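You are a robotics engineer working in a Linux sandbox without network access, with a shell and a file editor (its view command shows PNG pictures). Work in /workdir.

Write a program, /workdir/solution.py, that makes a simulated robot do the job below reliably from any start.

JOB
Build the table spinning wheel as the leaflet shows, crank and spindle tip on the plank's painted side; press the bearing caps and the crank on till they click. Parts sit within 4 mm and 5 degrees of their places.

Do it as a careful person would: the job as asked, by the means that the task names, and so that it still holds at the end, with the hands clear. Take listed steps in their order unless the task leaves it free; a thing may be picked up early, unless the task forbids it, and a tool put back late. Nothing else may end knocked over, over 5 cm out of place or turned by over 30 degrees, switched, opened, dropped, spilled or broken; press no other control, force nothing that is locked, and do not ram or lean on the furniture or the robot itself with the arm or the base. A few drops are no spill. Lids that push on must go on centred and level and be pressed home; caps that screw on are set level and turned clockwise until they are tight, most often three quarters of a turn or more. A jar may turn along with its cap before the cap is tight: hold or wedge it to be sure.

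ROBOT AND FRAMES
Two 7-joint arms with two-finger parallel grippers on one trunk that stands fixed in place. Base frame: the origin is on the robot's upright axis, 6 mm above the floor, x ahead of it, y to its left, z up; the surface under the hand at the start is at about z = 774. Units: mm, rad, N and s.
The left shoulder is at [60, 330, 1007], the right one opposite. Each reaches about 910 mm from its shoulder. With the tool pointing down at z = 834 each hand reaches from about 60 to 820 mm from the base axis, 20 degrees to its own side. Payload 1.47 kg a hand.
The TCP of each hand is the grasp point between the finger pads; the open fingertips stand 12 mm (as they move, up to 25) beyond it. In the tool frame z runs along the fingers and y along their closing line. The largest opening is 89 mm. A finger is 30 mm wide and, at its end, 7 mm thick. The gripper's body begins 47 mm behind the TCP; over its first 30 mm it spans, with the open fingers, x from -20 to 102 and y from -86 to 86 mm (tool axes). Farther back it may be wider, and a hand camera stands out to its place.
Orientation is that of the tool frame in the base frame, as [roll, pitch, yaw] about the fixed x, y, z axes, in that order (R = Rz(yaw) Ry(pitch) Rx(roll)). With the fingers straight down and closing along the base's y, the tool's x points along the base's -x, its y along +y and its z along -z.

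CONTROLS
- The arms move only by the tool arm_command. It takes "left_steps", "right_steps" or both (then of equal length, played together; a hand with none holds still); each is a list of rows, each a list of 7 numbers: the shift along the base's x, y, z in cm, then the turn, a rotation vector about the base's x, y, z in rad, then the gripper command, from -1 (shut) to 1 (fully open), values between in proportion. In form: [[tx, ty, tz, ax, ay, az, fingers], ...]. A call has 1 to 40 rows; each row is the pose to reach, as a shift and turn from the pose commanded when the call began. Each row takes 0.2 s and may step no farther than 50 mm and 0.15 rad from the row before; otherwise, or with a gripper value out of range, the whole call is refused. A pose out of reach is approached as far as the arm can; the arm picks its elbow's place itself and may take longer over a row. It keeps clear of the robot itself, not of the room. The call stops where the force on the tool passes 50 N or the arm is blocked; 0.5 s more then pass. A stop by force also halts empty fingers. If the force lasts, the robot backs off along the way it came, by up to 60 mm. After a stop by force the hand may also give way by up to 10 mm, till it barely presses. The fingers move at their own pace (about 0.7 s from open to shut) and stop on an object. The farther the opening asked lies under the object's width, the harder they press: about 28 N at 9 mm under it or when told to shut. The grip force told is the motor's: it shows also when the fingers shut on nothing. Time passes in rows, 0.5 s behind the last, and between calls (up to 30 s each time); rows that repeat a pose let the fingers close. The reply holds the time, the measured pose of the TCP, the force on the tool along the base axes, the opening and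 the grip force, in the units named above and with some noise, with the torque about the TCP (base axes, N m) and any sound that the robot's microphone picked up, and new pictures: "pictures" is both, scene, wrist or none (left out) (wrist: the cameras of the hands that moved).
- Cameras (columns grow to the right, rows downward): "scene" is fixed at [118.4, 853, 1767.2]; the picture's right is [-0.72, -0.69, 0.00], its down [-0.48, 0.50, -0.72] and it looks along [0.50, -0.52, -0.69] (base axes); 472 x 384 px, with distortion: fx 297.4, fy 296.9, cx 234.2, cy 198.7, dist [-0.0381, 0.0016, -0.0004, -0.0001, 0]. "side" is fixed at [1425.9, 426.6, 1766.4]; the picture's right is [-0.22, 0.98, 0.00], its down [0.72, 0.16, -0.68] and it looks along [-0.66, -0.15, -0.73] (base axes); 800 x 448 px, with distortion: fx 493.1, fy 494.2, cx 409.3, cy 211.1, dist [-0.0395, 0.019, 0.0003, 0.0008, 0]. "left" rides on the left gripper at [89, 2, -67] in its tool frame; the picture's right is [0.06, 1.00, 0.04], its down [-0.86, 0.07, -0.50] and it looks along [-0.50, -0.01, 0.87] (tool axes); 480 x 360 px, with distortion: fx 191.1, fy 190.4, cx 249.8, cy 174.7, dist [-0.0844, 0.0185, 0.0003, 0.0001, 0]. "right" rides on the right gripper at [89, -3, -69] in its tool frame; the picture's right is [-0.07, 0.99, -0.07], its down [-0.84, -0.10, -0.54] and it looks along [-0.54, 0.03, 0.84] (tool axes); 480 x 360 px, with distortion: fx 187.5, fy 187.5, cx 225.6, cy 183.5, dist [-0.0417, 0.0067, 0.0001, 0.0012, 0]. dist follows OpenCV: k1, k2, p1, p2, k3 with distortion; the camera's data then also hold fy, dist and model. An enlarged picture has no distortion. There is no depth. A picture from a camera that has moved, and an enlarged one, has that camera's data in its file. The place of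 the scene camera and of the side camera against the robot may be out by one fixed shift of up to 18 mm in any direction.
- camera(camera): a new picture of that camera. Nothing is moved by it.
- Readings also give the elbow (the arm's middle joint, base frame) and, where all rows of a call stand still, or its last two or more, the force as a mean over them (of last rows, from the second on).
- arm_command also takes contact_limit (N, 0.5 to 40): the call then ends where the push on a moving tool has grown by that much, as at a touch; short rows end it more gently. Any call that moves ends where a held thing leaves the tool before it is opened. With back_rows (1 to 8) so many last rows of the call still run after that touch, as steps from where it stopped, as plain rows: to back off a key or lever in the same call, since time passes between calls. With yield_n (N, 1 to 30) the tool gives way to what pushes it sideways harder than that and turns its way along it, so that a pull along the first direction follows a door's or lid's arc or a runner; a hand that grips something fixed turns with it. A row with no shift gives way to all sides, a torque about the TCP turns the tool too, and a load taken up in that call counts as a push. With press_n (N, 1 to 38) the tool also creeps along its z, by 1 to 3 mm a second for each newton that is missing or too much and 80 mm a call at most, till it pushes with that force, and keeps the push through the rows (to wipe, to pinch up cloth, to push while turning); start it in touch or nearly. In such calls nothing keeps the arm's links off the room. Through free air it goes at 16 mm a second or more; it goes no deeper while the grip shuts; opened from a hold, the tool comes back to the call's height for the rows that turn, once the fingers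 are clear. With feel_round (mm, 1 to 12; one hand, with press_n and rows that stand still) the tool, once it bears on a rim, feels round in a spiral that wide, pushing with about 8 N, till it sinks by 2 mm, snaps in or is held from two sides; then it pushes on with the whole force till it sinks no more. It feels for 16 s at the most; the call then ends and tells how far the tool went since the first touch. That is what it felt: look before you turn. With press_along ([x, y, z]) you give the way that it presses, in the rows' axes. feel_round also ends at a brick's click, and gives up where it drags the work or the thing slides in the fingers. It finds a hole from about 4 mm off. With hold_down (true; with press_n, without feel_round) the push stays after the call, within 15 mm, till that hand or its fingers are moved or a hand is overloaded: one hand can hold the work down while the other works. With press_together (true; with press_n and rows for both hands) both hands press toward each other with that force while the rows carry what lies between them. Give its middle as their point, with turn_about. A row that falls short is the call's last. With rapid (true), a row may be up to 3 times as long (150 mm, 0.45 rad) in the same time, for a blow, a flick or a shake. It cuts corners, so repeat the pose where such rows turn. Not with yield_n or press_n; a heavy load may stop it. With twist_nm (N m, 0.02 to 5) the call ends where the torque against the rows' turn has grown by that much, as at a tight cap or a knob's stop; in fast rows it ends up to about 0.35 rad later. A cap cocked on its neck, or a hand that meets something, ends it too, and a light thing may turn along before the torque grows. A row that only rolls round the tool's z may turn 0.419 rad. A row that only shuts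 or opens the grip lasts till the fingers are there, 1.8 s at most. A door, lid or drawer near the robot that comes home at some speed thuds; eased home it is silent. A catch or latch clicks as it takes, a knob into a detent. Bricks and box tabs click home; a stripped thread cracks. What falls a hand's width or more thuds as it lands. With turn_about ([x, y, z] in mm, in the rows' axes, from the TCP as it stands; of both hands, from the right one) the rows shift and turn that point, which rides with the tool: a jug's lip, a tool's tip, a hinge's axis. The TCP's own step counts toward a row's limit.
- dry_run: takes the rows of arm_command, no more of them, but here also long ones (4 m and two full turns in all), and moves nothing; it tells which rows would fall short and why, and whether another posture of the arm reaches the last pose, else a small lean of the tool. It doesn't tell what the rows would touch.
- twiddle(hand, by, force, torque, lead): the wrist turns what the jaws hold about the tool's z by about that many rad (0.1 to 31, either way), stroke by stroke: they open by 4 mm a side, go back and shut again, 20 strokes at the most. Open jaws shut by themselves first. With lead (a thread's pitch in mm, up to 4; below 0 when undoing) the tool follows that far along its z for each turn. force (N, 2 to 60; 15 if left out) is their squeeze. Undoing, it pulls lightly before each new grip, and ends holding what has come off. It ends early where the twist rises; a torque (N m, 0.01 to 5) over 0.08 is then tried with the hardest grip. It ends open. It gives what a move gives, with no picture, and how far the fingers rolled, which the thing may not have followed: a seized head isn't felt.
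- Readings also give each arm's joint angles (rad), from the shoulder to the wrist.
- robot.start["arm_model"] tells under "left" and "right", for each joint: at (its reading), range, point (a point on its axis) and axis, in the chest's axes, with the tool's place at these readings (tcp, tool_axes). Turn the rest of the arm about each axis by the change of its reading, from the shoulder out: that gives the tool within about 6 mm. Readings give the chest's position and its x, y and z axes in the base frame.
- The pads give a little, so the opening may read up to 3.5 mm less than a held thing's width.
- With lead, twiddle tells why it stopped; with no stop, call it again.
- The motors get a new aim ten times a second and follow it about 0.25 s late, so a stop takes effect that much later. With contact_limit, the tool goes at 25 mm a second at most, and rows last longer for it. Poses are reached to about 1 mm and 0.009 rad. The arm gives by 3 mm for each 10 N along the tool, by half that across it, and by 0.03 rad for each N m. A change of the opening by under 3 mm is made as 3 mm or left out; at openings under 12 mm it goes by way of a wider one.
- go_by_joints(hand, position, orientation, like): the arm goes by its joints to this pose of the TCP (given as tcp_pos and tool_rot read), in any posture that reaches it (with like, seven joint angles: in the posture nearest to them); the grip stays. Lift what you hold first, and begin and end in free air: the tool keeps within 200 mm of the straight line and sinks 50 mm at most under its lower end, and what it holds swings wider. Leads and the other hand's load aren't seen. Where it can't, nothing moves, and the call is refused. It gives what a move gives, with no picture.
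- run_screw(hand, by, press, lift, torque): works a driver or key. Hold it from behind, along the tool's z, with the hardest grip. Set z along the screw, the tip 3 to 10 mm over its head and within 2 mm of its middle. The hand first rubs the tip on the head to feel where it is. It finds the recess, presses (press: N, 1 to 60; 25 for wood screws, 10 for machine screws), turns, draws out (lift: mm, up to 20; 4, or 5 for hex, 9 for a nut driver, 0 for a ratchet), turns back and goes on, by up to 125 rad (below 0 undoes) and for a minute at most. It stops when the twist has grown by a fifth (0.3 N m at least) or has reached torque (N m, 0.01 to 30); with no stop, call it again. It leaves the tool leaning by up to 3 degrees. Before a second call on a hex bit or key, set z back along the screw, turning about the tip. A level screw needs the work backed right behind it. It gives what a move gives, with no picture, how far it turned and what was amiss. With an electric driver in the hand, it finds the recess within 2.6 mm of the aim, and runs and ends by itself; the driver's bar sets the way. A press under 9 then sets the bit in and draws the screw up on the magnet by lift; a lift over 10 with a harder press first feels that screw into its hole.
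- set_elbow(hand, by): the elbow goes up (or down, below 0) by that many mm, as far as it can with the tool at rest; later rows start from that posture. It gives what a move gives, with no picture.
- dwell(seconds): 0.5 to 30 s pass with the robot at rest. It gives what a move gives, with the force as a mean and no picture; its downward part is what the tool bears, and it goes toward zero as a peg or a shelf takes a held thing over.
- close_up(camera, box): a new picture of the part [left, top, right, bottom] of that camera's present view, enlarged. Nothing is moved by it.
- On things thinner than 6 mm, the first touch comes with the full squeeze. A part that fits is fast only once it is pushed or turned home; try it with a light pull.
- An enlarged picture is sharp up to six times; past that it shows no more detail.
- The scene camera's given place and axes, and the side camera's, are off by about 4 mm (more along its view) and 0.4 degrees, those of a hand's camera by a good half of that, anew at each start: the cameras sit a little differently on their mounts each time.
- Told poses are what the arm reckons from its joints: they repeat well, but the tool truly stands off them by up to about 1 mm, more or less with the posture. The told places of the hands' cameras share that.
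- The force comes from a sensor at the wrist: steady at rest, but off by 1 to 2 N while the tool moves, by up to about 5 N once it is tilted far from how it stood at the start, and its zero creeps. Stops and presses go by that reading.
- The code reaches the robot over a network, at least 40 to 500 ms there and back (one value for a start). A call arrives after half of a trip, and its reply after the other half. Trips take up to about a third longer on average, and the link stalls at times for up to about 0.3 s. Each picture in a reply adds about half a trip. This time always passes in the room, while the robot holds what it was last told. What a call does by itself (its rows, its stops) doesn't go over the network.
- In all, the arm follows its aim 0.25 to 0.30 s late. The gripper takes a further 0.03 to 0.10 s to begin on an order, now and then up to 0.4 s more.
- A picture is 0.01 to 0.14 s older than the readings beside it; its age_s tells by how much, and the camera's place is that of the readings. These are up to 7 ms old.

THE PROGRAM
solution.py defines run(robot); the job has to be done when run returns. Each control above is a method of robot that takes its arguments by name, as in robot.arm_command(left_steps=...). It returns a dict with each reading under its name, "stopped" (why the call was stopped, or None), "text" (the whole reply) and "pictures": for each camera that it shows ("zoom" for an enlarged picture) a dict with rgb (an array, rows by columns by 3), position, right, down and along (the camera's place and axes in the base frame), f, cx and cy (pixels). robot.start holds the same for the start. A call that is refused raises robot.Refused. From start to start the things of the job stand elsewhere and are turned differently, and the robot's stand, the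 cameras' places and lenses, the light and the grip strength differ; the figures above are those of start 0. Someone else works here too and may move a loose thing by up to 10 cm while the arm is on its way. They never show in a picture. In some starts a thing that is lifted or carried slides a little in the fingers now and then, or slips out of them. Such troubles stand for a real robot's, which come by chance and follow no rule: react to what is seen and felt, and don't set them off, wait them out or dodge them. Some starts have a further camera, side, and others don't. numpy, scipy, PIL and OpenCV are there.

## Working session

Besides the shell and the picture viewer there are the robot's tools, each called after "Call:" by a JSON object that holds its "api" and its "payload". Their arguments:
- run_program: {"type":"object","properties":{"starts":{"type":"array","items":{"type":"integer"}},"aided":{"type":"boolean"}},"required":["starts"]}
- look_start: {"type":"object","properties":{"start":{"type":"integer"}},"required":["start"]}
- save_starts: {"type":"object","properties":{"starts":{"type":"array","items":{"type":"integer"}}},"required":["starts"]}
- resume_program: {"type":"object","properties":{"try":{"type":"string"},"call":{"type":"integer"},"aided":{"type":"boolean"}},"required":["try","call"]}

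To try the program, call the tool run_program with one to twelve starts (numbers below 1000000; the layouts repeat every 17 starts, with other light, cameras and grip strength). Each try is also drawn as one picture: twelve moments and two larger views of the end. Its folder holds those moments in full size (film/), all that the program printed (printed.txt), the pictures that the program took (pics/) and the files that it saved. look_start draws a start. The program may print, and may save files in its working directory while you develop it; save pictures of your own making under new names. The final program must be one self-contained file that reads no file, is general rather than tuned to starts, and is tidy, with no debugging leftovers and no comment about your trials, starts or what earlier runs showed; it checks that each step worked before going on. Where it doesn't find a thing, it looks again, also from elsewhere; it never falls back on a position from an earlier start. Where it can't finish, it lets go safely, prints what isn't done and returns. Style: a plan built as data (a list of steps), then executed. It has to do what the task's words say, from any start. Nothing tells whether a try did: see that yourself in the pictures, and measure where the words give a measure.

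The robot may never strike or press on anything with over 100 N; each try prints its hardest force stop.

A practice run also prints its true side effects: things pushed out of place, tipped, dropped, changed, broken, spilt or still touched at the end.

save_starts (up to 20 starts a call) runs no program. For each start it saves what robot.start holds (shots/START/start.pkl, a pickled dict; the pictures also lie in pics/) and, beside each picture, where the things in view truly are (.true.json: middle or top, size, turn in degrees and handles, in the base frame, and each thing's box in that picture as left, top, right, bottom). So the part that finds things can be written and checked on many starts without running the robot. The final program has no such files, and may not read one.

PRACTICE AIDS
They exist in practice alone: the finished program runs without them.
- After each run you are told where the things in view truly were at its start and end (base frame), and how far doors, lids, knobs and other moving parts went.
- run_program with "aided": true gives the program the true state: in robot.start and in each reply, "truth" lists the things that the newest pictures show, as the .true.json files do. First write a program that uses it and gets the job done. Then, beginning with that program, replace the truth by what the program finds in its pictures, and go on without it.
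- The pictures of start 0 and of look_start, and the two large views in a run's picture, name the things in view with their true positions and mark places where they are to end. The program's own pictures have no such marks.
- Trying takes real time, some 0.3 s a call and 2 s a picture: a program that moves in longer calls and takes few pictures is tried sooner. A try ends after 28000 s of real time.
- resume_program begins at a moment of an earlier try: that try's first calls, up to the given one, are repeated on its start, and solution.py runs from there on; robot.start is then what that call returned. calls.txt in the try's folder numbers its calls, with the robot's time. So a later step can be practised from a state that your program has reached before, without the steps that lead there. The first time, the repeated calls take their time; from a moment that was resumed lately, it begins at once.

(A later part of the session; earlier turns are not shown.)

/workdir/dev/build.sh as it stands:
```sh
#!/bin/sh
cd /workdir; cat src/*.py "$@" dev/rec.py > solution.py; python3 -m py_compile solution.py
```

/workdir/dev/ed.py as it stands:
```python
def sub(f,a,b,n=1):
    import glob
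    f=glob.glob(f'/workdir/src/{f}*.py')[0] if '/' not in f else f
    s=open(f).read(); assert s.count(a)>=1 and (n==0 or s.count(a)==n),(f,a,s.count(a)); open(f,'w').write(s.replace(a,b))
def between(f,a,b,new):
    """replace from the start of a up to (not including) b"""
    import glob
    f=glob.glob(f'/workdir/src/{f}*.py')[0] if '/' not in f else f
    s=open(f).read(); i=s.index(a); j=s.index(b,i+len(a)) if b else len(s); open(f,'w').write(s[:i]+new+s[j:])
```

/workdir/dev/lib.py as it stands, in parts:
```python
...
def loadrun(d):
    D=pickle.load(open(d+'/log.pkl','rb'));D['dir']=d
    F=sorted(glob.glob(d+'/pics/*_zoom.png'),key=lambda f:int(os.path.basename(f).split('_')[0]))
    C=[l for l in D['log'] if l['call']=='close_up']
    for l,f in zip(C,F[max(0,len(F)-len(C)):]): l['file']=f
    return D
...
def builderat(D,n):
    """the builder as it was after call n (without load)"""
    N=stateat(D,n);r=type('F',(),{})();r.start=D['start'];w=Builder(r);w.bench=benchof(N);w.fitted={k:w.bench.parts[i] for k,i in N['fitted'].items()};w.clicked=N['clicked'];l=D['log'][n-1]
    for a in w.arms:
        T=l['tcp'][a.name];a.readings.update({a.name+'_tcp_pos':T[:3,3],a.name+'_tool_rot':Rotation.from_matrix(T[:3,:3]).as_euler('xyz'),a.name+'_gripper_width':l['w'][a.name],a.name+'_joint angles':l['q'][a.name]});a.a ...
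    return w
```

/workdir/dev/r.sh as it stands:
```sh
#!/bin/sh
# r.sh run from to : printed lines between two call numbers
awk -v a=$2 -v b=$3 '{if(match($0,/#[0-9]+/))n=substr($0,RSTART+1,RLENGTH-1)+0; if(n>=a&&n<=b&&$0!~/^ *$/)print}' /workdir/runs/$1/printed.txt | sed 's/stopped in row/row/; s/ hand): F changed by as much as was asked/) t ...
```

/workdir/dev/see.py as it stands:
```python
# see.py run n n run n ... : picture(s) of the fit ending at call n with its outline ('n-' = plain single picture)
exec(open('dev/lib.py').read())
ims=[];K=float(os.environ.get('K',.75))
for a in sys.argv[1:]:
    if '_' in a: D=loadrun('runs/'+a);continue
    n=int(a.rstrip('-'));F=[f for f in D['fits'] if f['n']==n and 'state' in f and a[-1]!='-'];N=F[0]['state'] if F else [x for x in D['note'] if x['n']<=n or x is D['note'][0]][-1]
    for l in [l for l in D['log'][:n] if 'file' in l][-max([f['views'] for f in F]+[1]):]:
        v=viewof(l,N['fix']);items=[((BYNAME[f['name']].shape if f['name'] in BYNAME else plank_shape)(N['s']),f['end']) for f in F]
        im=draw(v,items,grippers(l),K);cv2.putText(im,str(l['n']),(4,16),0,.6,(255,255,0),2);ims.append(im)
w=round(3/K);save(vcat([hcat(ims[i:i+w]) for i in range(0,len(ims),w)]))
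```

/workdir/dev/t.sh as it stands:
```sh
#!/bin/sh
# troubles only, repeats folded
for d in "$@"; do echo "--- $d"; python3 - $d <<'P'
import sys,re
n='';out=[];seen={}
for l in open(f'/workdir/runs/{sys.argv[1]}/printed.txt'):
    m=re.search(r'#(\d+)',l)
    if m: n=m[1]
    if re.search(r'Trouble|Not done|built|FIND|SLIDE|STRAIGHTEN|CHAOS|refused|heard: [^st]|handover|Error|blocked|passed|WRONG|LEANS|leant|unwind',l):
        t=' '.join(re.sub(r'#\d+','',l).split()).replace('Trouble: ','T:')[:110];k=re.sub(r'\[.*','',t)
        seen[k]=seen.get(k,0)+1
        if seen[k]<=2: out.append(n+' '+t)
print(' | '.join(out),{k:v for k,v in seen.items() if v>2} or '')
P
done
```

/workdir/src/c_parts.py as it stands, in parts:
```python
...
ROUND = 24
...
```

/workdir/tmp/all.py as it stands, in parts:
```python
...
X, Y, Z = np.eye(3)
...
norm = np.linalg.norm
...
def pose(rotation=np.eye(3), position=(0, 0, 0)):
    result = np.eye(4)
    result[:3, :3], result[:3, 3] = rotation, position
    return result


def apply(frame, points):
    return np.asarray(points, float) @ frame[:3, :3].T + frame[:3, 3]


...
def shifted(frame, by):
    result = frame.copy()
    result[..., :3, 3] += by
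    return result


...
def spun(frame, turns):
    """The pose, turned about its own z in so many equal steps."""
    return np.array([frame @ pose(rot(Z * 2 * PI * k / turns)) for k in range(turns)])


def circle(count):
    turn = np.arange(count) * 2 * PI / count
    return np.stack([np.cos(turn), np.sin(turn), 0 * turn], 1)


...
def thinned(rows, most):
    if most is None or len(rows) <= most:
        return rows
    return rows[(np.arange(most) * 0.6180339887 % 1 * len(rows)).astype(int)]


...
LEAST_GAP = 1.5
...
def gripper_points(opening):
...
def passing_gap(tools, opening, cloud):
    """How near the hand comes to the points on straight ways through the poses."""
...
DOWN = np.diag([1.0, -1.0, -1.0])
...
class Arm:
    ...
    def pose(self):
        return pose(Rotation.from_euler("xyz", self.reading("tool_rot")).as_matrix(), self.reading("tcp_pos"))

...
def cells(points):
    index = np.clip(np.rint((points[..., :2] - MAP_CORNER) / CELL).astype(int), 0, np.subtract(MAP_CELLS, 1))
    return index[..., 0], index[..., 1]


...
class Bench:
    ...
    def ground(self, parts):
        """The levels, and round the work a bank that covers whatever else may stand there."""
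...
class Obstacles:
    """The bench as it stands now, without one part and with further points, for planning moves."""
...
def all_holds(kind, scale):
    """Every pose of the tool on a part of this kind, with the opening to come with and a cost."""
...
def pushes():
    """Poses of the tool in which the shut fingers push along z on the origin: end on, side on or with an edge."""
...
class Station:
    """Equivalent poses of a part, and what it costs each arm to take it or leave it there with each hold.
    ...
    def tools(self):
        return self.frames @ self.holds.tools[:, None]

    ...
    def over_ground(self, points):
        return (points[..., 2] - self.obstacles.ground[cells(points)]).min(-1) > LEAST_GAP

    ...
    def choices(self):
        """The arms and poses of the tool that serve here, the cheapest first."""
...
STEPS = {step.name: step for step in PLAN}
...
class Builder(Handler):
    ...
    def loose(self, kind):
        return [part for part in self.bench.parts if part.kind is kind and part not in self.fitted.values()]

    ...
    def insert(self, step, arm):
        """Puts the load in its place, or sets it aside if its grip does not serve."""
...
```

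View /workdir/tmp/a.png

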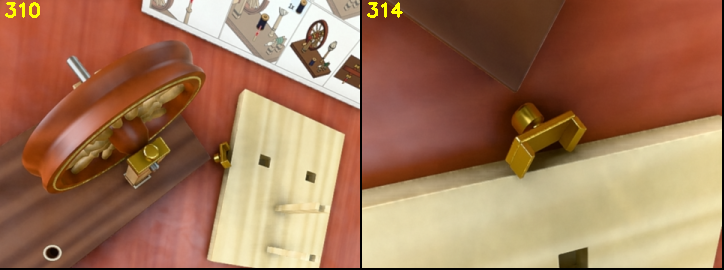

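```bash
cd /workdir; export OMP_NUM_THREADS=1 OPENBLAS_NUM_THREADS=1; cat src/c_parts.py; cat > tmp/p66.py <<'E'
import sys;sys.path.insert(0,'dev')
from lib import *
D=loadrun('runs/027_start66')
w=builderat(D,314)
step=STEPS['front cap'];part=w.loose(step.kind)[0];bench=w.bench;arms=w.arms
print(part.pose,bench.table,[s.pose[2,3] for s in bench.supports])
cloud = thinned(part.cloud, 300)
spot = part.cloud[np.argmax(part.cloud[:, 2] - norm((part.cloud - cloud.mean(0))[:, :2], axis=1))]
obstacles, overhead = Obstacles(bench, part), Obstacles(bench, part, part.cloud[part.cloud[:, 2] > spot[2] + 3])
things = cKDTree(obstacles.cloud)
def crowding(points):
    return np.mean((points[:, 2] < obstacles.ground[cells(points)] - 3) | (things.query(points)[0] < 3))
shifts = [way * length for length in (15, 30, 50, 80) for way in circle(16)
          if all(crowding(cloud + way * gone) <= crowding(cloud) + 0.01 for gone in range(5, length + 1, 5))]
print(spot,crowding(cloud),len(shifts))
st=Station(obstacles, arms, part.shape.cloud, spun(part.pose,2), all_holds(part.kind, part.shape.scale));print('finite',np.isfinite(st.costs).sum())
T=st.tools()
from collections import Counter
C=Counter()
for a,h,t in zip(*np.nonzero(np.isfinite(st.costs))):
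    tool=T[h,t];o=st.holds.openings[h];hand=gripper_points(o)
    C[(a,o,bool(st.over_ground(apply(tool,hand))),passing_gap([tool],o,obstacles.cloud)>LEAST_GAP)]+=1
print(C)
for shift in shifts:
    freed = spun(shifted(part.pose, shift), part.kind.turns)
    print(shift,any(Station(obstacles, arms, part.shape.cloud, freed, all_holds(part.kind, part.shape.scale)).choices()),any(Station(overhead, arms, Z[None] * 20, spun(pose(DOWN, spot + Z * 3), ROUND), pushes(), shift).choices()))
E
python3 tmp/p66.py | head -50
```

```text
# ---------------------------------------------------------------------------- the parts and the plan

UPRIGHT, LEVEL = np.eye(3), rot(X * PI / 2)
ROUND = 24
Grip = namedtuple("Grip", "point closing width cost")


def grips_round(point, width, cost, count):
    """Grips from so many sides on something that is round about z."""
    return tuple(Grip(point, closing, width, cost) for closing in circle(2 * count)[:count])


@dataclass(frozen=True, eq=False)
class Kind:
    name: str
    shape: object
    turns: int          # in so many turns about its z it looks the same
    stored: np.ndarray  # its pose on a parts board
    downs: tuple        # what may point down when it lies loose; it is set down on the first
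    grips: tuple
    cradle: tuple = ()  # half length, inner and outer half gap and height of the cheeks that it is stored in
    tips: tuple = ()    # how far the closing fingers may tip it in its cradle
    play: float = 5     # the room between it and each open finger

    @property
    def round(self):
        return self.turns == ROUND or self is WHEEL

    def alike(self, frame, other):
        """Of the poses in which the part looks as it does at the frame, the one nearest to the other."""
        if self.round:
            return pose(swing(other[:3, 2], frame[:3, 2]) @ other[:3, :3], frame[:3, 3])
        return min(spun(frame, self.turns), key=lambda choice: norm(choice - other))


TALL_POST = Kind("tall post", tall_post_shape, 2, pose(UPRIGHT, Z * -17), (Y, X, -Z),
                 (Grip(Z * 119, Y, 16, 0), Grip(Z * 119, X, 30, 0.2), Grip(Z * 78, Y, 16, 0.4), Grip(Z * 78, X, 30, 0.5),
                  Grip(Z * 40, Y, 16, 2), Grip(Z * 40, X, 30, 2)))
SHORT_POST = Kind("short post", short_post_shape, 2, pose(UPRIGHT, Z * -17), (Y, X, -Z),
                  (Grip(Z * 64, X, 22, 0), Grip(Z * 64, Y, 12, 1), Grip(Z * 24, X, 22, 2), Grip(Z * 24, Y, 12, 2)))
WHEEL = Kind("wheel", wheel_shape, 1, pose(LEVEL, Z * 92), (-Y, (0, -0.41, -0.91), (0, -0.54, 0.84)),
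             (*(Grip(out * 81, Z, 24, abs(out[0])) for out in circle(16)[2:7]),
              *grips_round(Z * 40, 10, 12, 4), *grips_round(Z * -40, 10, 12, 4)),
             cradle=(45, 28, 46, 98), tips=(0.05, 0.1, 0.15), play=18)
CAP = Kind("bearing cap", cap_shape, 2, pose(), (-Z, Y, X, (0.73, 0, 0.68), Z),
           (Grip(Z * 8, X, 38, 0), Grip(Z * 11, Y, 16, 0.6), *grips_round(Z * 22, 13.4, 1.2, 8)))
CRANK = Kind("crank", crank_shape, 1, pose(), (-Z, (0.11, 1, 0), (0.11, -1, 0), (-0.42, 0, 0.91)),
             (Grip(Z * 11, Y, 23, 0), *grips_round(Z * 16, 23, 0.9, 6), *grips_round(X * 42 + Z * 28, 14, 2.5, 4)))
SPINDLE = Kind("spindle", spindle_shape, ROUND, pose(LEVEL, Z * 22.8), (-Y, (0, -1, 0.15)),
               (Grip(Z * 0, X, 26, 0), Grip(Z * 54, X, 15.4, 1.5)), cradle=(12, 22, 30, 28))
DISTAFF = Kind("distaff", distaff_shape, ROUND, pose(UPRIGHT, Z * -17), (Y,),
               (Grip(Z * 146, X, 10, 0), Grip(Z * 85, X, 16, 1), Grip(Z * 48, X, 17, 2)))
CONE = Kind("wool cone", cone_shape, ROUND, pose(), (-Z, (0, 1, 0.17), Z), (Grip(Z * 22, X, 46, 0), Grip(Z * 29, Z, 58, 3)))
BOBBIN = Kind("bobbin", bobbin_shape, ROUND, pose(), (-Z, Y),
              (Grip(Z * 42, X, 34, 0), Grip(Z * 4, X, 34, 1.5), Grip(Z * 23, Z, 46, 2)))
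WHEEL_PARTS = TALL_POST, WHEEL, CAP  # these share one parts board, the rest the other


@dataclass(frozen=True, eq=False)
class Step:
    name: str
    kind: Kind
    seat: np.ndarray      # the part's place in the plank's frame
    depth: float          # how far it slides in
    on: tuple = ()        # the steps whose parts bear it, if the plank does not
    way: tuple = (0, 0, -1)
    press_at: float = 0   # where on its z the part is pressed till it clicks, if it does
    back_at: float = 0    # where on its z the bearer has to be held against that push


PLAN = [
    Step("rear tall post", TALL_POST, pose(UPRIGHT, (*TALL_SOCKETS[0], -TENON)), TENON),
    Step("front tall post", TALL_POST, pose(UPRIGHT, (*TALL_SOCKETS[1], -TENON)), TENON),
    Step("wheel", WHEEL, pose(LEVEL, (-85, 0, 110)), 16, ("rear tall post", "front tall post")),
    Step("rear cap", CAP, pose(UPRIGHT, (*TALL_SOCKETS[0], 115)), 7, ("rear tall post",), press_at=25),
    Step("front cap", CAP, pose(UPRIGHT, (*TALL_SOCKETS[1], 115)), 7, ("front tall post",), press_at=25),
    Step("crank", CRANK, pose(LEVEL @ rot(-Z * PI / 2), (-85, -53.5, 110)), 13, ("wheel",),
         way=(0, 1, 0), press_at=19, back_at=-49),
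    Step("rear short post", SHORT_POST, pose(UPRIGHT, (*SHORT_SOCKETS[0], -TENON)), TENON),
    Step("front short post", SHORT_POST, pose(UPRIGHT, (*SHORT_SOCKETS[1], -TENON)), TENON),
    Step("spindle", SPINDLE, pose(LEVEL, (150, 0, 53.5)), 12, ("rear short post", "front short post")),
    Step("distaff", DISTAFF, pose(UPRIGHT, (*DISTAFF_HOLE, -TENON)), TENON),
    Step("wool cone", CONE, pose(UPRIGHT, (*DISTAFF_HOLE, 102.5)), 46, ("distaff",)),
    Step("bobbin", BOBBIN, pose(UPRIGHT, (*PEG, 0)), 40),
]


[[  0.9   -0.26  -0.35 644.8 ]
 [  0.02  -0.78   0.62 -82.25]
 [ -0.44  -0.57  -0.7  807.67]
 [  0.     0.     0.     1.  ]] 787.4710841526314 [np.float64(812.3693101382177), np.float64(808.5377743299579), np.float64(808.5376478687094)]
[633.49 -76.59 818.38] 0.10666666666666667 17
finite 0
Counter()
[15.  0.  0.] False True
[13.86  5.74  0.  ] False True
[10.61 10.61  0.  ] False True
[ 5.74 13.86  0.  ] False True
[-13.86   5.74   0.  ] False True
[30.  0.  0.] False True
[27.72 11.48  0.  ] False True
[21.21 21.21  0.  ] False True
[-27.72  11.48   0.  ] False True
[50.  0.  0.] False True
[46.19 19.13  0.  ] False True
[35.36 35.36  0.  ] False True
[-46.19  19.13   0.  ] False True
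[80.  0.  0.] False True
[73.91 30.61  0.  ] False True
[56.57 56.57  0.  ] False True
[-73.91  30.61   0.  ] False True
```

```bash
cd /workdir; python3 - <<'E'
import sys;sys.path.insert(0,'dev')
from ed import *
sub('i_','''    for shift in shifts:
        freed = spun(shifted(part.pose, shift), part.kind.turns)
        if any(Station(obstacles, arms, part.shape.cloud, freed, all_holds(part.kind, part.shape.scale)).choices()):
''','''    holds = all_holds(part.kind, part.shape.scale)
    for must_topple, shift in itertools.product((False, True), shifts):
        freed = spun(shifted(part.pose, shift), part.kind.turns)
        if must_topple or any(Station(obstacles, arms, part.shape.cloud, freed, holds).choices()):
''')
E
cat dev/resume.py; python3 dev/resume.py 027_start66 314; sh dev/build.sh tmp/resume.py
```

```text
# resume.py run call -> tmp/resume.py (replaces survey by the recorded state)
import pickle,sys,base64
D=pickle.load(open(f'/workdir/runs/{sys.argv[1]}/log.pkl','rb'));N=[x for x in D['note'] if x['n']==int(sys.argv[2])][-1]
open('/workdir/tmp/resume.py','w').write('''
def _restore(w):
    import pickle,base64
    N=pickle.loads(base64.b64decode(%r));b=w.bench;s=b.scale=N['s'];b.table=N['table'];b.plank=Thing(plank_shape(s),N['P']);b.surveyed=True
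    K={x.kind.name:x.kind for x in PLAN};b.boards=[Thing(slab_shape(s,*BOARD_SIZE),p) for p in N['boards']];b.parts=[Thing(K[n].shape(s),p,K[n]) for n,p in N['parts']]
    b.holes=N['holes'];b.cradles=[Thing(cradle_shape(s,*(WHEEL if big else SPINDLE).cradle),p) for big,p in N['cradles']]
    for a in w.arms: a.correction=N['fix'][a.name];a.balance=N['bal'][a.name]
    w.placer=w.arms[N.get('placer') or 0];w.latest=max(w.arms,key=lambda a:(not a.parked,a is w.placer))
    w.clicked=N.get('clicked',set());w.fitted={k:b.parts[i] for k,i in N['fitted'].items()}
Scout.survey=_restore
'''%base64.b64encode(pickle.dumps(N)))
```

```bash
cd /workdir; grep -n placer dev/*.py
```

```text
dev/rec.py:45:        bal={a.name:a.balance for a in w.arms},holes=b.holes,cradles=[(c.shape.radius>40,c.pose) for c in b.cradles],clicked=set(w.clicked),placer=w.placer and w.arms.index(w.placer),fitted={k:b.parts.index(p) for k,p in w.fitted.items() if p in b.parts})
dev/resume.py:11:    w.placer=w.arms[N.get('placer') or 0];w.latest=max(w.arms,key=lambda a:(not a.parked,a is w.placer))
```

```bash
cd /workdir; sed -i 's/placer=w.placer and w.arms.index(w.placer)/placer=w.arms.index(w.latest)/' dev/rec.py; sh dev/build.sh tmp/resume.py
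```

```text
(no output)
```

Call:
{"api": "resume_program", "payload": {"try": "027_start66", "call": 314, "aided": true}}

```text
start 66: the program ran to its end; ended at 5163 s after 1402 calls; force stops 0; side effects: none; picture: runs/028_start66/film.png
truly, at the start (base frame, mm): spinning wheel plank middle [540.0, 121.0, 818.0], turned 140.0 degrees; tall post middle [649.0, -241.0, 858.0], turned -91.0 degrees; short post middle [678.0, 371.0, 829.0], turned 165.0 degrees; tall post middle [651.0, -145.0, 858.0], turned -91.0 degrees; short post middle [696.0, 436.0, 829.0], turned -106.0 degrees; spoked wheel middle [549.0, -216.0, 892.0], turned 92.0 degrees; green spindle middle [580.0, 548.0, 830.0], turned 74.0 degrees; distaff middle [495.0, 428.0, 871.0], turned -40.0 degrees; dressed wool cone middle [554.0, 490.0, 836.0], turned -51.0 degrees; blue yarn bobbin middle [580.0, 406.0, 830.0], turned -50.0 degrees; bearing cap middle [710.0, -228.0, 820.0], turned -104.0 degrees; bearing cap middle [717.0, -161.0, 820.0], turned 62.0 degrees; red crank middle [690.0, 521.0, 827.0], turned 49.0 degrees; spindle parts board middle [606.0, 466.0, 811.0], turned 74.0 degrees; wheel parts board middle [612.0, -192.0, 844.0], turned 89.0 degrees; saffron mortar middle [559.0, 796.0, 821.0], turned -88.0 degrees
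truly, at the end (base frame, mm): spinning wheel plank middle [540.0, 121.0, 818.0], turned 140.0 degrees; tall post middle [624.0, 94.0, 861.0], turned -40.0 degrees; short post middle [414.0, 195.0, 833.0], turned 140.0 degrees; tall post middle [579.0, 42.0, 861.0], turned 139.0 degrees; short post middle [447.0, 233.0, 833.0], turned -41.0 degrees; spoked wheel middle [607.0, 74.0, 917.0], turned 140.0 degrees; green spindle middle [444.0, 229.0, 862.0], turned 140.0 degrees; distaff middle [465.0, 121.0, 874.0], turned -92.0 degrees; dressed wool cone middle [466.0, 122.0, 936.0], turned -118.0 degrees; blue yarn bobbin middle [527.0, 194.0, 834.0], turned 16.0 degrees; bearing cap middle [580.0, 42.0, 932.0], turned 139.0 degrees; bearing cap middle [624.0, 94.0, 932.0], turned 139.0 degrees; red crank middle [648.0, 122.0, 898.0], turned 140.0 degrees; saffron mortar middle [559.0, 796.0, 821.0], turned -88.0 degrees; brass pestle middle [666.0, 771.0, 800.0], turned 168.0 degrees; spindle parts board middle [612.0, 456.0, 811.0], turned 75.0 degrees
truly, parts that move: pepper mill drawer slides from 0 (shut) to 70 (open) mm: -0 at the start, -0 to -0 on the way, -0 at the end; pepper mill crank turns from 0 (shut) to 360 (open) degrees: 0 at the start, 0 to 0 on the way, 0 at the end
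```

```bash
cd /workdir; sh dev/t.sh 028_start66; grep -n "slab" runs/028_start66/printed.txt | awk '{gsub(/[\[\]]/," "); if (($4*$4+$5*$5)>16) print}' | head; grep "slab" runs/027_start66/printed.txt | awk '{gsub(/[\[\]]/," "); if (($3*$3+$4*$4)>16) print}' | head
```

```text
--- 028_start66
7 T:no hand can take the bearing cap | 25 FIND bearing cap [640.6 -74.8 799.4] | 40 T:no hand can take the bearing cap | 69 FIND bearing cap [714.7 -44.1 799.3] | 177 handover lean [48, 14] open 23 | 273 unwind left [ 0.3 0.4 -1.3 1.4 0.3 1.6 -0.3] | 321 T:the short post has moved | 331 SLIDE [ 5.9 -9.6 0. 0. -0. 0.5] | 342 T:the short post has moved | 436 T:the wool cone is not where it was | 440 unwind left [ 0.3 0.4 -1.3 1.4 0.4 1.6 -0.3] | 460 FIND wool cone [560. 478.8 836.3] | 552 T:the wool cone is not where it was | 579 FIND wool cone [ 834.4 -114.7 813.5] | 754 unwind right [ 0.1 0.2 -1. 1.4 0.2 1.6 -0.2] | 849 unwind right [ 0.2 0.2 -1. 1.4 0.2 1.6 -0.2] | 949 T:no wool cone was found | 1075 T:no wool cone was found | 1399 The spinning wheel is built. {'T:no hand can take the bearing cap': 4, 'FIND bearing cap ': 4, 'unwind left ': 9, 'T:the wool cone is not where it was': 4, 'FIND wool cone ': 7, 'unwind right ': 4, 'T:no wool cone was found': 3}
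123:  #331 slab   5.9 -9.6 -0.  
  #46 slab  -28.  147.7  -0.  
  #53 slab  -34.3 125.7  -0.  
  #540 slab   6.7 -8.7 -0.  
```

```bash
cd /workdir; sh dev/r.sh 028_start66 1 180 | grep -v "see \(tall\|wheel\)\|slab\|review" | cut -c1-130 | head -50; echo ......; sh dev/r.sh 028_start66 300 345 | grep -v "see \(tall\|wheel\|bear\)" | cut -c1-130; echo .....;  sh dev/r.sh 028_start66 430 1400 | grep  "cone\|best\|FIND" | cut -c1-130 | head -70
```

```text
== #2 t=805 front cap
Trouble: no hand can take the bearing cap
 #21 see bearing cap 0.60 d[ 0.3 -0. 0. ] r[-0.1 -0.2 -0.4] err [ 0.5 -0.3 1.4]
 #25 see bearing cap 0.24 d[-0. -0.5 -3.6] r[ 3. -2.5 2.1] err [44.6 52.1 0.9]
 #25 FIND bearing cap [640.6 -74.8 799.4]
 #30 best [642.9 -77.1 797.8] [ 0. 0.1 -1. ] 0.45 err [ 2.9 -2.1 -1.2]
 #35 best [640.8 -75. 797.9] [-0.8 -0.1 -0.7] 0.42 err [ 0.8 0. -1.1]
 #35 best [640.8 -74.7 798.8] [-0.4 -0.6 -0.7] 0.80 err [ 0.8 0.3 -0.2]
== #35 t=898 front cap
Trouble: no hand can take the bearing cap
 #65 see bearing cap 0.59 d[-0.3 0.5 0.1] r[ 0.1 -0.4 -0.7] err [0.2 0.2 1.5]
 #69 see bearing cap 0.23 d[ 0.4 -1. -4.3] r[-0.7 -0.5 1.4] err [44.6 52.5 0.8]
 #69 FIND bearing cap [714.7 -44.1 799.3]
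 #75 best [651.2 -59.7 799.1] [-0. -0. -1.] 0.64 err [0.2 0.3 0.1]
 #79 best [651.3 -60. 798.4] [ 0. 0. -1.] 0.74 err [ 0.3 -0. -0.6]
== #79 t=1029 front cap
 #90 row 5 (right) touch [-1.5, -0.4, 0.3]
Trouble: no hand can take the bearing cap
 #108 see bearing cap 0.60 d[-0. -0.5 -0.1] r[-0.3 -0. 0.7] err [ 0.2 -0.3 1.4]
 #112 see bearing cap 0.22 d[ 0.7 0.2 -3.2] r[ 3.8 -4.8 2.1] err [43.4 51.7 0.9]
 #112 FIND bearing cap [657.1 -73.9 799.4]
 #117 best [653.7 -74.3 795.1] [ 0. -1. -0.] 0.61 err [0.7 0.7 1.1]
 #122 best [653.7 -74.7 794.7] [ 0. -1. -0.] 0.67 err [0.7 0.3 0.7]
== #122 t=1160 front cap
 #133 row 5 (right) touch [-0.9, -0.1, 0.2]
Trouble: no hand can take the bearing cap
 #151 see bearing cap 0.64 d[-0.1 -0. 0.1] r[-0.5 -0.2 0.9] err [ 0.1 -0.4 1.5]
 #155 see bearing cap 0.23 d[-0.4 -0.8 -4.3] r[ 0.5 -1.1 1.1] err [44.7 52.3 0.7]
 #155 FIND bearing cap [689. -39.4 795. ]
 #160 best [689.7 -39.8 793.6] [ 0. -1. -0.] 0.59 err [ 0.7 1.2 -0.4]
 #164 best [689.6 -41. 794.2] [-0. -1. -0.1] 0.66 err [0.6 0. 0.2]
== #164 t=1279 front cap
 pick right lean [9, 48] open 46
 #172 see bearing cap 0.62 d[-0.5 0.1 -0. ] r[ 0. -0. 0.3] err [0.1 0.1 0.9]
 #177 see HELD bearing cap 0.62 d[ 0.1 0.3 -0.3] r[-0.2 0.9 -0.2] err [-0.3 -0.2 0.9]
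 handover lean [48, 14] open 23
 #180 see HELD bearing cap 0.68 d[ 0.1 -0.2 -0.2] r[ 0.3 -1.3 0.1] err [-0.5 -0.6 0.5]
......
 #310 see HELD short post 0.83 d[ 1.4 -0.1 2.3] r[ 0.3 -1.1 -0.2] err [-0.7 -0.3 1.1]
 #311 see plank 0.99 d[-0.5 -0.1 -0. ] r[ 0. -0. 0.] err [-0.4 -0.4 1.1]
 #313 row 5 (left) touch [0.5, -0.3, 0.6]
 #314 short 0.2 w 21.2
 #318 see short post 0.85 d[-0.2 -0.7 -0.4] r[-0.7 0.5 0.2] err [ 0.1 -0.2 1.6]
 off rear short post [-0. -0.8 -0.3] [ 1.2 -0.1 0.4] 
== #318 t=1620 front short post
 pick left lean [0, 0] open 31
 #321 see short post 0.77 d[ 6.1 -8.4 -0. ] r[ 0. 0. -0.6] err [-0.2 0.2 1. ]
Trouble: the short post has moved
== #321 review
 #325 slab [-0. -1.1 -0. ]
 #328 slab [-0.2 0. -0. ]
 #331 slab [ 5.9 -9.6 -0. ]
 SLIDE [ 5.9 -9.6 0. 0. -0. 0.5]
 #335 see crank 0.55 d[-0.1 -0.5 0. ] r[ 0.5 -0.6 0.2] err [-0.1 -0.2 -0.2]
 #340 see short post 0.61 d[ 0.1 -0.7 -0. ] r[ 1.4 -1.1 -0.7] err [ 0.2 -0.9 1.6]
== #340 t=1675 front short post
 pick left lean [0, 0] open 31
 #342 see short post 0.75 d[-6.4 8.7 -0. ] r[-0. 0. -0.3] err [-0.3 0.1 1. ]
Trouble: the short post has moved
== #342 review
.....
== #433 t=1850 wool cone
 #436 see wool cone 0.04 d[ 0.8 0.1 -0. ] r[-0. 0. 0.] err [-46. 25.8 7.3]
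Trouble: the wool cone is not where it was
 #460 see wool cone 0.03 d[ 0.8 -0.4 1. ] r[2.5 0.3 0. ] err [-140.7 -332. 108.1]
 #460 FIND wool cone [560. 478.8 836.3]
 #465 best [606.3 453.1 827.6] [ 0. -0.9 -0.3] 0.47 err [ 0.3 0.1 -1.4]
 #469 best [606.5 452.7 828.4] [-0. -0.9 -0.3] 0.35 err [ 0.5 -0.3 -0.6]
 #469 best [606.7 452.7 828.5] [-0. 0.9 -0.3] 0.35 err [ 0.7 -0.3 -0.5]
 #469 best [589.1 461.5 830.5] [ 0. -1. -0.2] 0.28 err [-16.9 8.5 1.5]
 #473 best [606.7 453.3 828.5] [ 0. -0.9 -0.3] 0.30 err [ 0.7 0.3 -0.5]
 #473 best [606.5 452.8 829.7] [ 0. 0.9 -0.4] 0.32 err [ 0.5 -0.2 0.7]
 #477 best [488.9 405.9 807.1] [ 0. 1. -0.3] 0.27 err [-117.1 -47.1 -21.9]
 #481 best [497.5 419.5 833.5] [ 0. -1. -0.2] 0.17 err [-108.5 -33.5 4.5]
 #481 best [487.8 405.4 804. ] [-0. 1. -0.2] 0.22 err [-118.2 -47.6 -25. ]
 #485 best [544.4 405.2 828.6] [-0. -1. -0.1] 0.25 err [-61.6 -47.8 -0.4]
 #489 best [565.8 547.7 829.8] [-0. -1. -0.1] 0.28 err [-40.2 94.7 0.8]
 #493 best [558.8 553.7 827.1] [-0. -1. 0.1] 0.17 err [-47.2 100.7 -1.9]
 #493 best [563.7 546.3 805.9] [ 0. 0.9 -0.5] 0.22 err [-42.3 93.3 -23.1]
 #493 best [518.6 535.2 829.8] [ 0. -1. 0.1] 0.22 err [-87.4 82.2 0.8]
 #497 best [685.1 336.9 827.8] [-0. -1. -0.2] 0.33 err [ 79.1 -116.1 -1.2]
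 #501 best [695.6 361.4 829.8] [ 0. -1. -0.3] 0.18 err [ 89.6 -91.6 0.8]
 #501 best [690.3 350.7 808.7] [-0. 0.9 -0.4] 0.21 err [ 84.3 -102.3 -20.3]
 #501 best [818.6 46.6 807.2] [-0. -1. -0.1] 0.30 err [ 212.6 -406.4 -21.8]
 #505 best [831.8 20.6 808.7] [-0. -1. -0.1] 0.28 err [ 225.8 -432.4 -20.3]
 #505 best [829.7 39.3 808.7] [ 0. 1. -0.1] 0.29 err [ 223.7 -413.7 -20.3]
 #509 best [456.1 268.8 835.2] [-0. -1. -0.3] 0.16 err [-149.9 -184.2 6.2]
 #514 best [817.6 -35.1 806.5] [-0. -1. -0.2] 0.37 err [ 211.6 -488.1 -22.5]
 #518 best [824.7 -57.1 817.8] [-0. -0.1 1. ] 0.27 err [ 218.7 -510.1 -11.2]
 #518 best [830.5 -58.7 808. ] [0. 1. 0.1] 0.29 err [ 224.5 -511.7 -21. ]
 #518 best [832.2 -89.6 807.2] [ 0. -1. -0.1] 0.34 err [ 226.2 -542.6 -21.8]
 #522 best [832.7 -74.2 809.5] [ 0. -1. -0.1] 0.27 err [ 226.7 -527.2 -19.5]
 #522 best [ 834.4 -114.7 813.5] [0. 1. 0.2] 0.37 err [ 228.4 -567.7 -15.5]
 #526 best [ 530.5 -184.6 830. ] [ 0. -1. -0.] 0.25 err [ -75.5 -637.6 1. ]
 #530 best [ 536.9 -507.8 807.3] [ 0. -1. -0.1] 0.29 err [ -69.1 -960.8 -21.7]
 #534 best [ 517.4 -527.2 808.6] [ 0. -1. -0.2] 0.16 err [ -88.6 -980.2 -20.4]
 #534 best [ 513.9 -519.5 810.8] [-0. 0.9 -0.4] 0.17 err [ -92.1 -972.5 -18.2]
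 #534 best [ 498.4 -583.7 806.5] [ 0. -1. -0.] 0.30 err [ -107.6 -1036.7 -22.5]
 #538 best [ 490.7 -608. 807.7] [ 0. -1. -0.2] 0.22 err [ -115.3 -1061. -21.3]
 #538 best [ 471.2 -609.5 808.3] [-0. 1. 0.2] 0.24 err [ -134.8 -1062.5 -20.7]
 #542 best [ 585.4 -618.3 809.5] [ 0. -1. -0.1] 0.31 err [ -20.6 -1071.3 -19.5]
 #546 best [ 596. -640. 809.6] [-0. -1. -0.1] 0.25 err [ -10. -1093. -19.4]
 #546 best [ 577.8 -646.1 809.5] [-0. 1. 0.1] 0.27 err [ -28.2 -1099.1 -19.5]
 #546 best [ 444.1 -563.1 806.4] [-0. -1. -0.2] 0.30 err [ -161.9 -1016.1 -22.6]
 #550 best [ 421.3 -581.4 809.9] [ 0. -1. -0.2] 0.22 err [ -184.7 -1034.4 -19.1]
 #550 best [ 430.2 -585. 810.7] [-0. 1. 0.2] 0.26 err [ -175.8 -1038. -18.3]
== #550 t=2262 wool cone
 #552 see wool cone 0.30 d[11.8 -7. 0. ] r[-3.6 -0.1 2. ] err [ 228.4 -567.7 -15.5]
Trouble: the wool cone is not where it was
 #579 see wool cone 0.03 d[0.5 0.1 1.1] r[3.4 0.7 0.3] err [-140.9 -332.1 107.7]
 #579 FIND wool cone [ 834.4 -114.7 813.5]
 #584 best [897. -2.8 808.1] [ 0. -1. -0.2] 0.39 err [ 291. -455.8 -20.9]
 #588 best [920.5 -19. 807.2] [-0. -1. -0.3] 0.31 err [ 314.5 -472. -21.8]
 #588 best [897.9 16.6 811.1] [0. 0.9 0.3] 0.33 err [ 291.9 -436.4 -17.9]
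 #588 best [ 855.4 -307. 807.3] [ 0. -1. -0.3] 0.37 err [ 249.4 -760. -21.7]
 #592 best [ 851.8 -328.8 806.3] [ 0. -1. -0.2] 0.29 err [ 245.8 -781.8 -22.7]
 #592 best [ 880.5 -282.9 809.9] [0. 1. 0.2] 0.47 err [ 274.5 -735.9 -19.1]
 #596 best [ 834.6 -105.8 811.8] [-0. 1. 0.2] 0.44 err [ 228.6 -558.8 -17.2]
 #600 best [ 833. -113. 807.9] [ 0. -1. 0.] 0.30 err [ 227. -566. -21.1]
 #600 best [ 834.7 -113.2 810.8] [0. 1. 0.2] 0.33 err [ 228.7 -566.2 -18.2]
 #604 best [816.6 -35.3 807.6] [-0. -1. -0.2] 0.37 err [ 210.6 -488.3 -21.4]
 #608 best [826.7 -58.7 810.5] [ 0. -1. -0.3] 0.25 err [ 220.7 -511.7 -18.5]
 #608 best [827.2 -58.8 818.4] [ 0. 0.4 -0.9] 0.29 err [ 221.2 -511.8 -10.6]
 #608 best [ 819.8 -112.8 806.6] [ 0. -1. -0.2] 0.31 err [ 213.8 -565.8 -22.4]
 #612 best [ 845. -126.1 807.1] [-0. -1. -0.2] 0.28 err [ 239. -579.1 -21.9]
 #612 best [ 831.9 -111.3 809.5] [-0. 1. 0.1] 0.37 err [ 225.9 -564.3 -19.5]
 #617 best [684.6 335.2 828.3] [-0. -1. -0.2] 0.31 err [ 78.6 -117.8 -0.7]
 #621 best [689.7 355.6 828.3] [-0. -1. -0.2] 0.18 err [ 83.7 -97.4 -0.7]
 #621 best [690.1 350.8 810. ] [-0. 0.9 -0.4] 0.22 err [ 84.1 -102.2 -19. ]
 #621 best [825.2 47.2 806.8] [ 0. -1. -0.1] 0.30 err [ 219.2 -405.8 -22.2]
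 #625 best [832.6 20.8 808.2] [-0. -1. -0.1] 0.32 err [ 226.6 -432.2 -20.8]
```

```bash
cd /workdir; cat src/k_scout.py
```

```text
# ---------------------------------------------------------------------------- looking round

CALIBRATION_VIEWS = (340, -2.1, 0), (330, -0.8, -0.6), (520, 0, 0), (330, 0.8, 0.3), (340, 2.1, -0.3)
PLANK_AREAS = (560, 30), (600, 150), (600, -120), (470, 0), (700, 0)
BOARD_AREAS = (640, 340), (640, 220), (640, 460), (520, 340), (740, 340)
SURE, CLEAR, LIKELY, POSSIBLE = 0.75, 0.48, 0.36, 0.26
DEPTH_NOISE, LONGEST_SLIDE = 2.5, 26
STANDING = 8, 8, 0.02, 0.001, 0.001, 0.2
BEARING = 3, 3, 0.02, 1e-4, 1e-4, 1e-4
STORED = 8, 8, 0.3, 0.002, 0.002, 0.2
LYING = 8, 8, 2, 0.1, 0.1, 0.3
SEATED = 1, 1, 0.5, 0.02, 0.02, 0.05
OFFERED = 0.5, 0.5, 0.5, 0.02, 0.02, 0.02
HELD = 1, 1, 0.3, 0.01, 0.01, 0.04


class Scout(Mover):
    """Finds the things with the hand cameras and keeps the bench up to date."""

    def __init__(self, robot):
        super().__init__(robot)
        self.last_seen = {}

    def sight(self, arm, points, margin=10.0):
        """An enlarged picture of the points, and what may hide things in it."""
        blockers = [(thing.shape, thing.pose) for thing in self.bench.parts + self.bench.supports]
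        for hand in self.arms:
            blockers.append((gripper_shape(round(hand.opening)), hand.pose))
            if hand.load:
                blockers.append((hand.load.part.shape, hand.pose @ hand.load.offset))
        return arm.look(points, margin), blockers

    def look_down_on(self, arm, centre, distance, aside=0.0, part=None):
        way = Z + rot(Z * aside) @ unit((arm.shoulder - centre) * [1, 1, 0]) * (0.55 if aside else 0.15)
        self.go_to_see(arm, centre, distance, lambda tools, eyes: 5 * angle(eyes - centre, way)
                       + 0.4 * abs(arm.posture(tools).roll), part)

    def two_sights(self, points, distance, arm=None, part=None):
        centre, sights = (points.min(0) + points.max(0)) / 2, []
        arm = arm or self.viewer(centre)
        for aside in (-1.1, 1.1):
            self.look_down_on(arm, centre, distance, aside * arm.side, part)
            sights.append(self.sight(arm, points))
        return sights

    def survey(self):
        self.bench = Bench()
        self.calibrate()
        self.take_stock([self.find_board(arm) for arm in self.arms[::-1]])
        self.bench.surveyed = True
        self.find_missing()

    def spot_plank(self, arm):
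        for x, y in PLANK_AREAS:
            centre = np.array([x, y, self.bench.table + PLANK_SIZE[2]])
            self.look_down_on(arm, centre, 470)
            found = spot_plank(arm.look(centre, 300), centre, self.bench.scale)
            if found is not None:
                return found
        raise Trouble("the plank was not found")

    def sight_plank(self, arm, shape, rough):
        """Fits the plank's sockets in the arm's present view, from a pose that may be 20 mm off."""
        sockets = apply(rough, SOCKETS * shape.scale)
        views = [arm.look(group, 32) for group in (sockets[:2], sockets[2:])]
        shifts = grid(np.arange(-20, 21), np.arange(-20, 21), [0])
        starts = [shifted(rough, unit(rough[:3, 3] - views[0].eye) * depth) for depth in range(-28, 29, 4)]
        scores = np.array([sum(view.likeness(shape, start, shifts, 1.5, []) for view in views) for start in starts])
        start, shift = np.unravel_index(scores.argmax(), scores.shape)
        hand = [(gripper_shape(round(arm.opening)), arm.pose)]
        result = fit(shape, shifted(starts[start], shifts[shift]), [(view, hand) for view in views],
                     (10, 10, 10, 0.02, 0.02, 0.05), pivot=0 * Z, reaches=(4, 3, 2, 1, 0.7, 0.7))
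        if result.support > SURE:
            return Sighting(arm, views[0].told, inv(views[0].pose) @ result.pose, shape.scale, result.information)
        return None

    def feel_plank(self, arm, plank):
        """The height of the plank's top, by a light touch of the fingertips."""
        tools = np.array([plank @ pose(rot(Z * turn) @ DOWN, (x, 0, fingertip(18) + 10))
                          for turn in (0, PI) for x in (-40, 0, 100)])
        arm.asked_opening = 18
        self.travel(arm, tools[arm.strain(shifted(tools, Z * 200)).argmin()])
        if not arm.nudge(-Z * 18, pace=1.5, contact_limit=3)["stopped"]:
            raise Trouble("the plank is not where it was seen")
        height = arm.pose[2, 3] - fingertip(arm.opening)
        self.withdraw(arm)
        arm.asked_opening = FULL_OPENING
        return height

    def calibrate(self):
        """Measures the plank, and on it how the cameras truly sit on the hands."""
        bench, sightings = self.bench, []
        for arm in self.arms:
            plank = self.spot_plank(arm)
            for distance, roll, lean in CALIBRATION_VIEWS:
                self.go_to_see(arm, plank[:3, 3], distance, lambda tools, eyes: 2 * abs(tools[:, 2, 0] + lean)
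                               + 2 * abs(arm.posture(tools).roll - roll))
                seen = self.sight_plank(arm, plank_shape(bench.scale), plank)
                if seen:
                    sightings.append(seen)
                    plank, bench.scale, seats, worst = calibrate(sightings, self.arms)
                    arm.correction = seats[arm]
            if sum(seen.arm is arm for seen in sightings) < 4 or worst > 8:
                raise Trouble("the views of the plank do not agree")
        plank, bench.scale, seats, _ = calibrate(sightings, self.arms, [self.feel_plank(arm, plank)])
        for arm in self.arms:
            arm.correction = seats[arm]
        bench.plank = Thing(plank_shape(bench.scale), plank)
        bench.table = plank[2, 3] - PLANK_SIZE[2] * bench.scale

    def find_slab(self, arm, size, centre):
        """The pose of a board or plank of that size near the centre, by its outline, or None."""
        shape = slab_shape(self.bench.scale, *size)
        self.look_down_on(arm, centre, 470)
        sights = [self.sight(arm, centre, shape.radius + 100)]
        sights = [(view, [blocker for blocker in blockers if blocker[0].radius < 160]) for view, blockers in sights]
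        spots = grid(np.arange(-150, 150, 5), np.arange(-200, 200, 5), [0]) + centre
        fits = [fit(shape, start, sights, STANDING, reaches=(8, 6, 4, 2, 1.5))
                for start in search(shape, 2, [pose()], spots, sights, 5)]
        best = max(fits, key=lambda result: result.support * min(1, result.seen / 120))
        return best.pose if best.support > 0.5 else None

    def find_board(self, arm):
        """Finds the parts board on the arm's side; returns the spots on it and two sights of them."""
        shape = slab_shape(self.bench.scale, *BOARD_SIZE)
        for x, y in BOARD_AREAS:
            found = self.find_slab(arm, BOARD_SIZE, np.array([x, y * arm.side, self.bench.table + BOARD_SIZE[2] * shape.scale]))
            if found is not None:
                break
        else:
            raise Trouble(f"no parts board was found on the {arm.name}")
        board = Thing(shape, found)
        self.bench.boards.append(board)
        sights = self.two_sights(np.vstack([board.corners, board.middle + Z * 170]), 340, arm)
        spots = apply(board.pose, grid(*[np.arange(-half, half, 2.5) for half in shape.corners.max(0)[:2]], [0]))
        arm.balance = white_balance(sights[0][0], spots)
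        for view, _ in sights:
            view.balance = arm.balance
        return spots, sights

    def take_stock(self, looks):
        """Finds the parts on the boards, the large ones first since they may hide others."""
        bench = self.bench
        wheels = [self.best_match(WHEEL, [scaled(WHEEL.stored, bench.scale)], *look, STORED)[1] for look in looks]
        for kind in sorted((step.kind for step in PLAN), key=lambda kind: -kind.shape(1).radius):
            look = looks[np.argmax(wheels) if kind in WHEEL_PARTS else np.argmin(wheels)]
            part, score = self.best_match(kind, [scaled(kind.stored, bench.scale)], *look, STORED)
            if score < POSSIBLE:
                continue
            bench.parts.append(part)
            foot = pose(rot(Z * heading(part.pose)), [*part.pose[:2, 3], bench.boards[0].pose[2, 3]])
            if kind.cradle:
                bench.cradles.append(Thing(cradle_shape(bench.scale, *kind.cradle), foot))
            if kind.stored[2, 3] < 0:
                bench.holes.append(foot[:3, 3])
            for _, sights in looks:
                for _, blockers in sights:
                    blockers.append((part.shape, part.pose))

    def best_match(self, kind, rests, spots, sights, slack, step=2.5):
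        """The likeliest further part of this kind on the spots, and its agreement with the pictures."""
        shape = kind.shape(self.bench.scale)
        for part in self.bench.parts:
            spots = spots[norm((spots - part.middle)[:, :2], axis=1) > 15]
        fits = [fit(shape, start, sights, slack, reaches=(4, 3, 2, 1.2, 1))
                for start in search(shape, kind.turns, rests, spots, sights, step, min(3 + 2 * len(rests), 30))]
        matches = []
        for result in fits:
            unhidden = sum(len(view.edges(shape, result.pose, [])[0]) for view, _ in sights)
            matches.append((Thing(shape, result.pose, kind), agreement(shape, result, sights, max(120, 0.65 * unhidden))))
        part, score = max((match for match in matches if self.bench.has_room_for(match[0])),
                          key=lambda match: match[1], default=(None, 0))
        if part and kind is WHEEL:
            part.pose = right_way_round(part, sights)
        return part, score

    def lose(self, part):
        self.bench.parts = [other for other in self.bench.parts if other is not part]
        self.last_seen[part.kind] = part.middle

    def missing(self):
        known = self.bench.parts + [arm.load.part for arm in self.arms if arm.load]
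        return Counter(step.kind for step in PLAN) - Counter(part.kind for part in known)

    def find_missing(self):
        for kind in self.missing().elements():
            self.find(kind)

    def find(self, kind):
        """Searches the bench for a part that may lie in any way, first round where it was last seen."""
        bench = self.bench
        first = [self.last_seen[kind]] if kind in self.last_seen else [board.middle for board in bench.boards]
        further = sorted(grid((400, 680), (-450, -150, 150, 450), [0]), key=lambda centre: norm(centre - first[0]))
        areas = [(centre, 190, False) for centre in first + further]
        areas.insert(len(first), (first[0], 120, True))
        best, best_score, tried = None, LIKELY, []
        for centre, half, leaning in areas:
            spots = bench.spots(centre, half, 2.5)
            sights = self.two_sights(spots, 420)
            for _ in range(1 if leaning else 2):
                for place in tried:
                    spots = spots[norm((spots - place)[:, :2], axis=1) > 20]
                part, score = self.best_stray(kind, spots, sights, 2.5, leaning)
                if score < POSSIBLE:
                    break
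                tried.append(part.middle)
                part, score = self.make_out(part)
                if score > best_score:
                    best, best_score = part, score
                if best_score > CLEAR:
                    return bench.add(best)
        if best:
            bench.add(best)

    def best_stray(self, kind, spots, sights, step, leaning):
        """Like best_match, for a part that lies flat or for one that leans on something."""
        scale, table = self.bench.scale, self.bench.table
        if leaning:
            rests, spots = leanings(kind, scale), np.unique(np.vstack([spots, spots * [1, 1, 0] + Z * table]).round(1), axis=0)
        else:
            rests = [resting(kind.shape(scale), down) for down in kind.downs] + [scaled(kind.stored, scale)]
        return self.best_match(kind, rests, spots, sights, LYING, step)

    def make_out(self, part):
        """The best match for a part that was spotted from afar, by a close look."""
        spots, sights = self.bench.spots(part.middle, 27, 1.5), self.close_sights(part, 35)
        matches = [self.best_stray(part.kind, spots, sights, 1.5, False)]
        if matches[0][1] < CLEAR:
            matches.append(self.best_stray(part.kind, spots, sights, 2, True))
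        return max(matches, key=lambda match: match[1])

    def relocate(self, support):
        """Looks whether the plank or a board has been moved."""
        size = PLANK_SIZE if support is self.bench.plank else BOARD_SIZE
        found = self.find_slab(self.viewer(support.middle), size, support.pose[:3, 3])
        if found is not None:
            found = min(spun(found, 2), key=lambda frame: norm(frame - support.pose))
            if norm(apply(found - support.pose, support.shape.corners)[:, :2], axis=1).max() > 5:
                self.bench.slide(support, pose(rot(Z * heading(found)), [*found[:2, 3], support.pose[2, 3]]))

    def match(self, thing, sights, slack, least=LIKELY, **options):
        """Corrects the thing's pose by the sights; whether they show it there."""
        frame, score = refit(thing.shape, thing.pose, sights, slack, **options)
        if score > least:
            thing.pose = thing.kind.alike(frame, thing.pose) if thing.kind else frame
        return score > least

    def close_sights(self, part, margin=0):
        points = np.vstack([part.corners + way * margin for way in circle(4)])
        return self.two_sights(points, 200 + part.shape.radius, part=part)

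    def match_seated(self, part, sights):
        """Like match; one of the sights is enough, since spokes may hide the part in the other."""
        return any(self.match(part, chosen, SEATED) for chosen in (sights, sights[:1], sights[1:]))

    def look_closely(self, part):
        return self.match_seated(part, self.close_sights(part))

    def update(self, arm, thing, slack, **options):
        """Looks at a thing from where the arm is."""
        return self.match(thing, [self.sight(arm, thing.corners)], slack, **options)

    def update_load(self, arm):
        """Sees how the part sits in the fingers; the first look, before it is lifted, is the yardstick."""
        load, tool = arm.load, arm.pose
        ray = tool[:3, :3] @ unit(Z * 8 - arm.mount[:3, 3])
        load.part.pose = before = shifted(tool @ load.offset, ray * (load.bias or 0))
        pivot = apply(inv(load.offset), Z * 8)
        if not self.update(arm, load.part, HELD, least=POSSIBLE, axes=tool[:3, [2, 0, 1]], pivot=pivot, slide=LONGEST_SLIDE):
            return False
        farther = apply(load.part.pose - before, pivot) @ ray
        if load.bias is None:
            load.bias, farther = farther, 0
        load.offset = inv(tool) @ shifted(load.part.pose, -ray * (load.bias + farther * (abs(farther) < DEPTH_NOISE)))
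        return True

    def update_plank(self, arm, near):
        """Corrects the plank's pose by its sockets round that point."""
        plank = self.bench.plank
        pivot = apply(inv(plank.pose), near) * [1, 1, 0]
        sockets = SOCKETS * self.bench.scale
        nearest = sockets[np.argsort(norm(sockets - pivot, axis=1))[:2]]
        points = apply(plank.pose, np.vstack([spot + circle(4) * 14 for spot in (pivot, *nearest)]))
        if not self.match(plank, [self.sight(arm, points)], (8, 8, 0.02, 1e-4, 1e-4, 0.01), pivot=pivot):
            raise Trouble("the plank has moved")
```

```bash
cd /workdir; export OMP_NUM_THREADS=1 OPENBLAS_NUM_THREADS=1; cat > dev/moves.py <<'E'
# moves.py run word.. : when things truly moved (aided runs)
import sys,pickle,numpy as np
np.set_printoptions(precision=0,suppress=True)
D=pickle.load(open(f'runs/{sys.argv[1]}/log.pkl','rb'));last={}
for n,l in enumerate(D['log'],1):
    for t in l.get('truth') or []:
        nm=t.get('name')
        if any(w in nm for w in sys.argv[2:]):
            p=np.array(t['middle'])
            if nm not in last or np.linalg.norm(p-last[nm][0])>2.5:
                print(n,'(last seen',last.get(nm,(0,0))[1],')',l['tag'],nm,p,{k:v[:3,3] for k,v in l['tcp'].items()});last[nm]=[p,n]
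            last[nm][1]=n
E
python3 dev/moves.py 028_start66 cone 'spindle parts' | head -8;  python3 dev/moves.py 027_start66 cone 'spindle parts' | head -8; rm -f tmp/a.png; python3 dev/see.py 028_start66 465 469 469- 467 467-
```

```text
Traceback (most recent call last):
  File "/workdir/dev/moves.py", line 9, in <module>
    p=np.array(t['middle'])
               ~^^^^^^^^^^
KeyError: 'middle'
Traceback (most recent call last):
  File "/workdir/dev/moves.py", line 9, in <module>
    p=np.array(t['middle'])
               ~^^^^^^^^^^
KeyError: 'middle'
```

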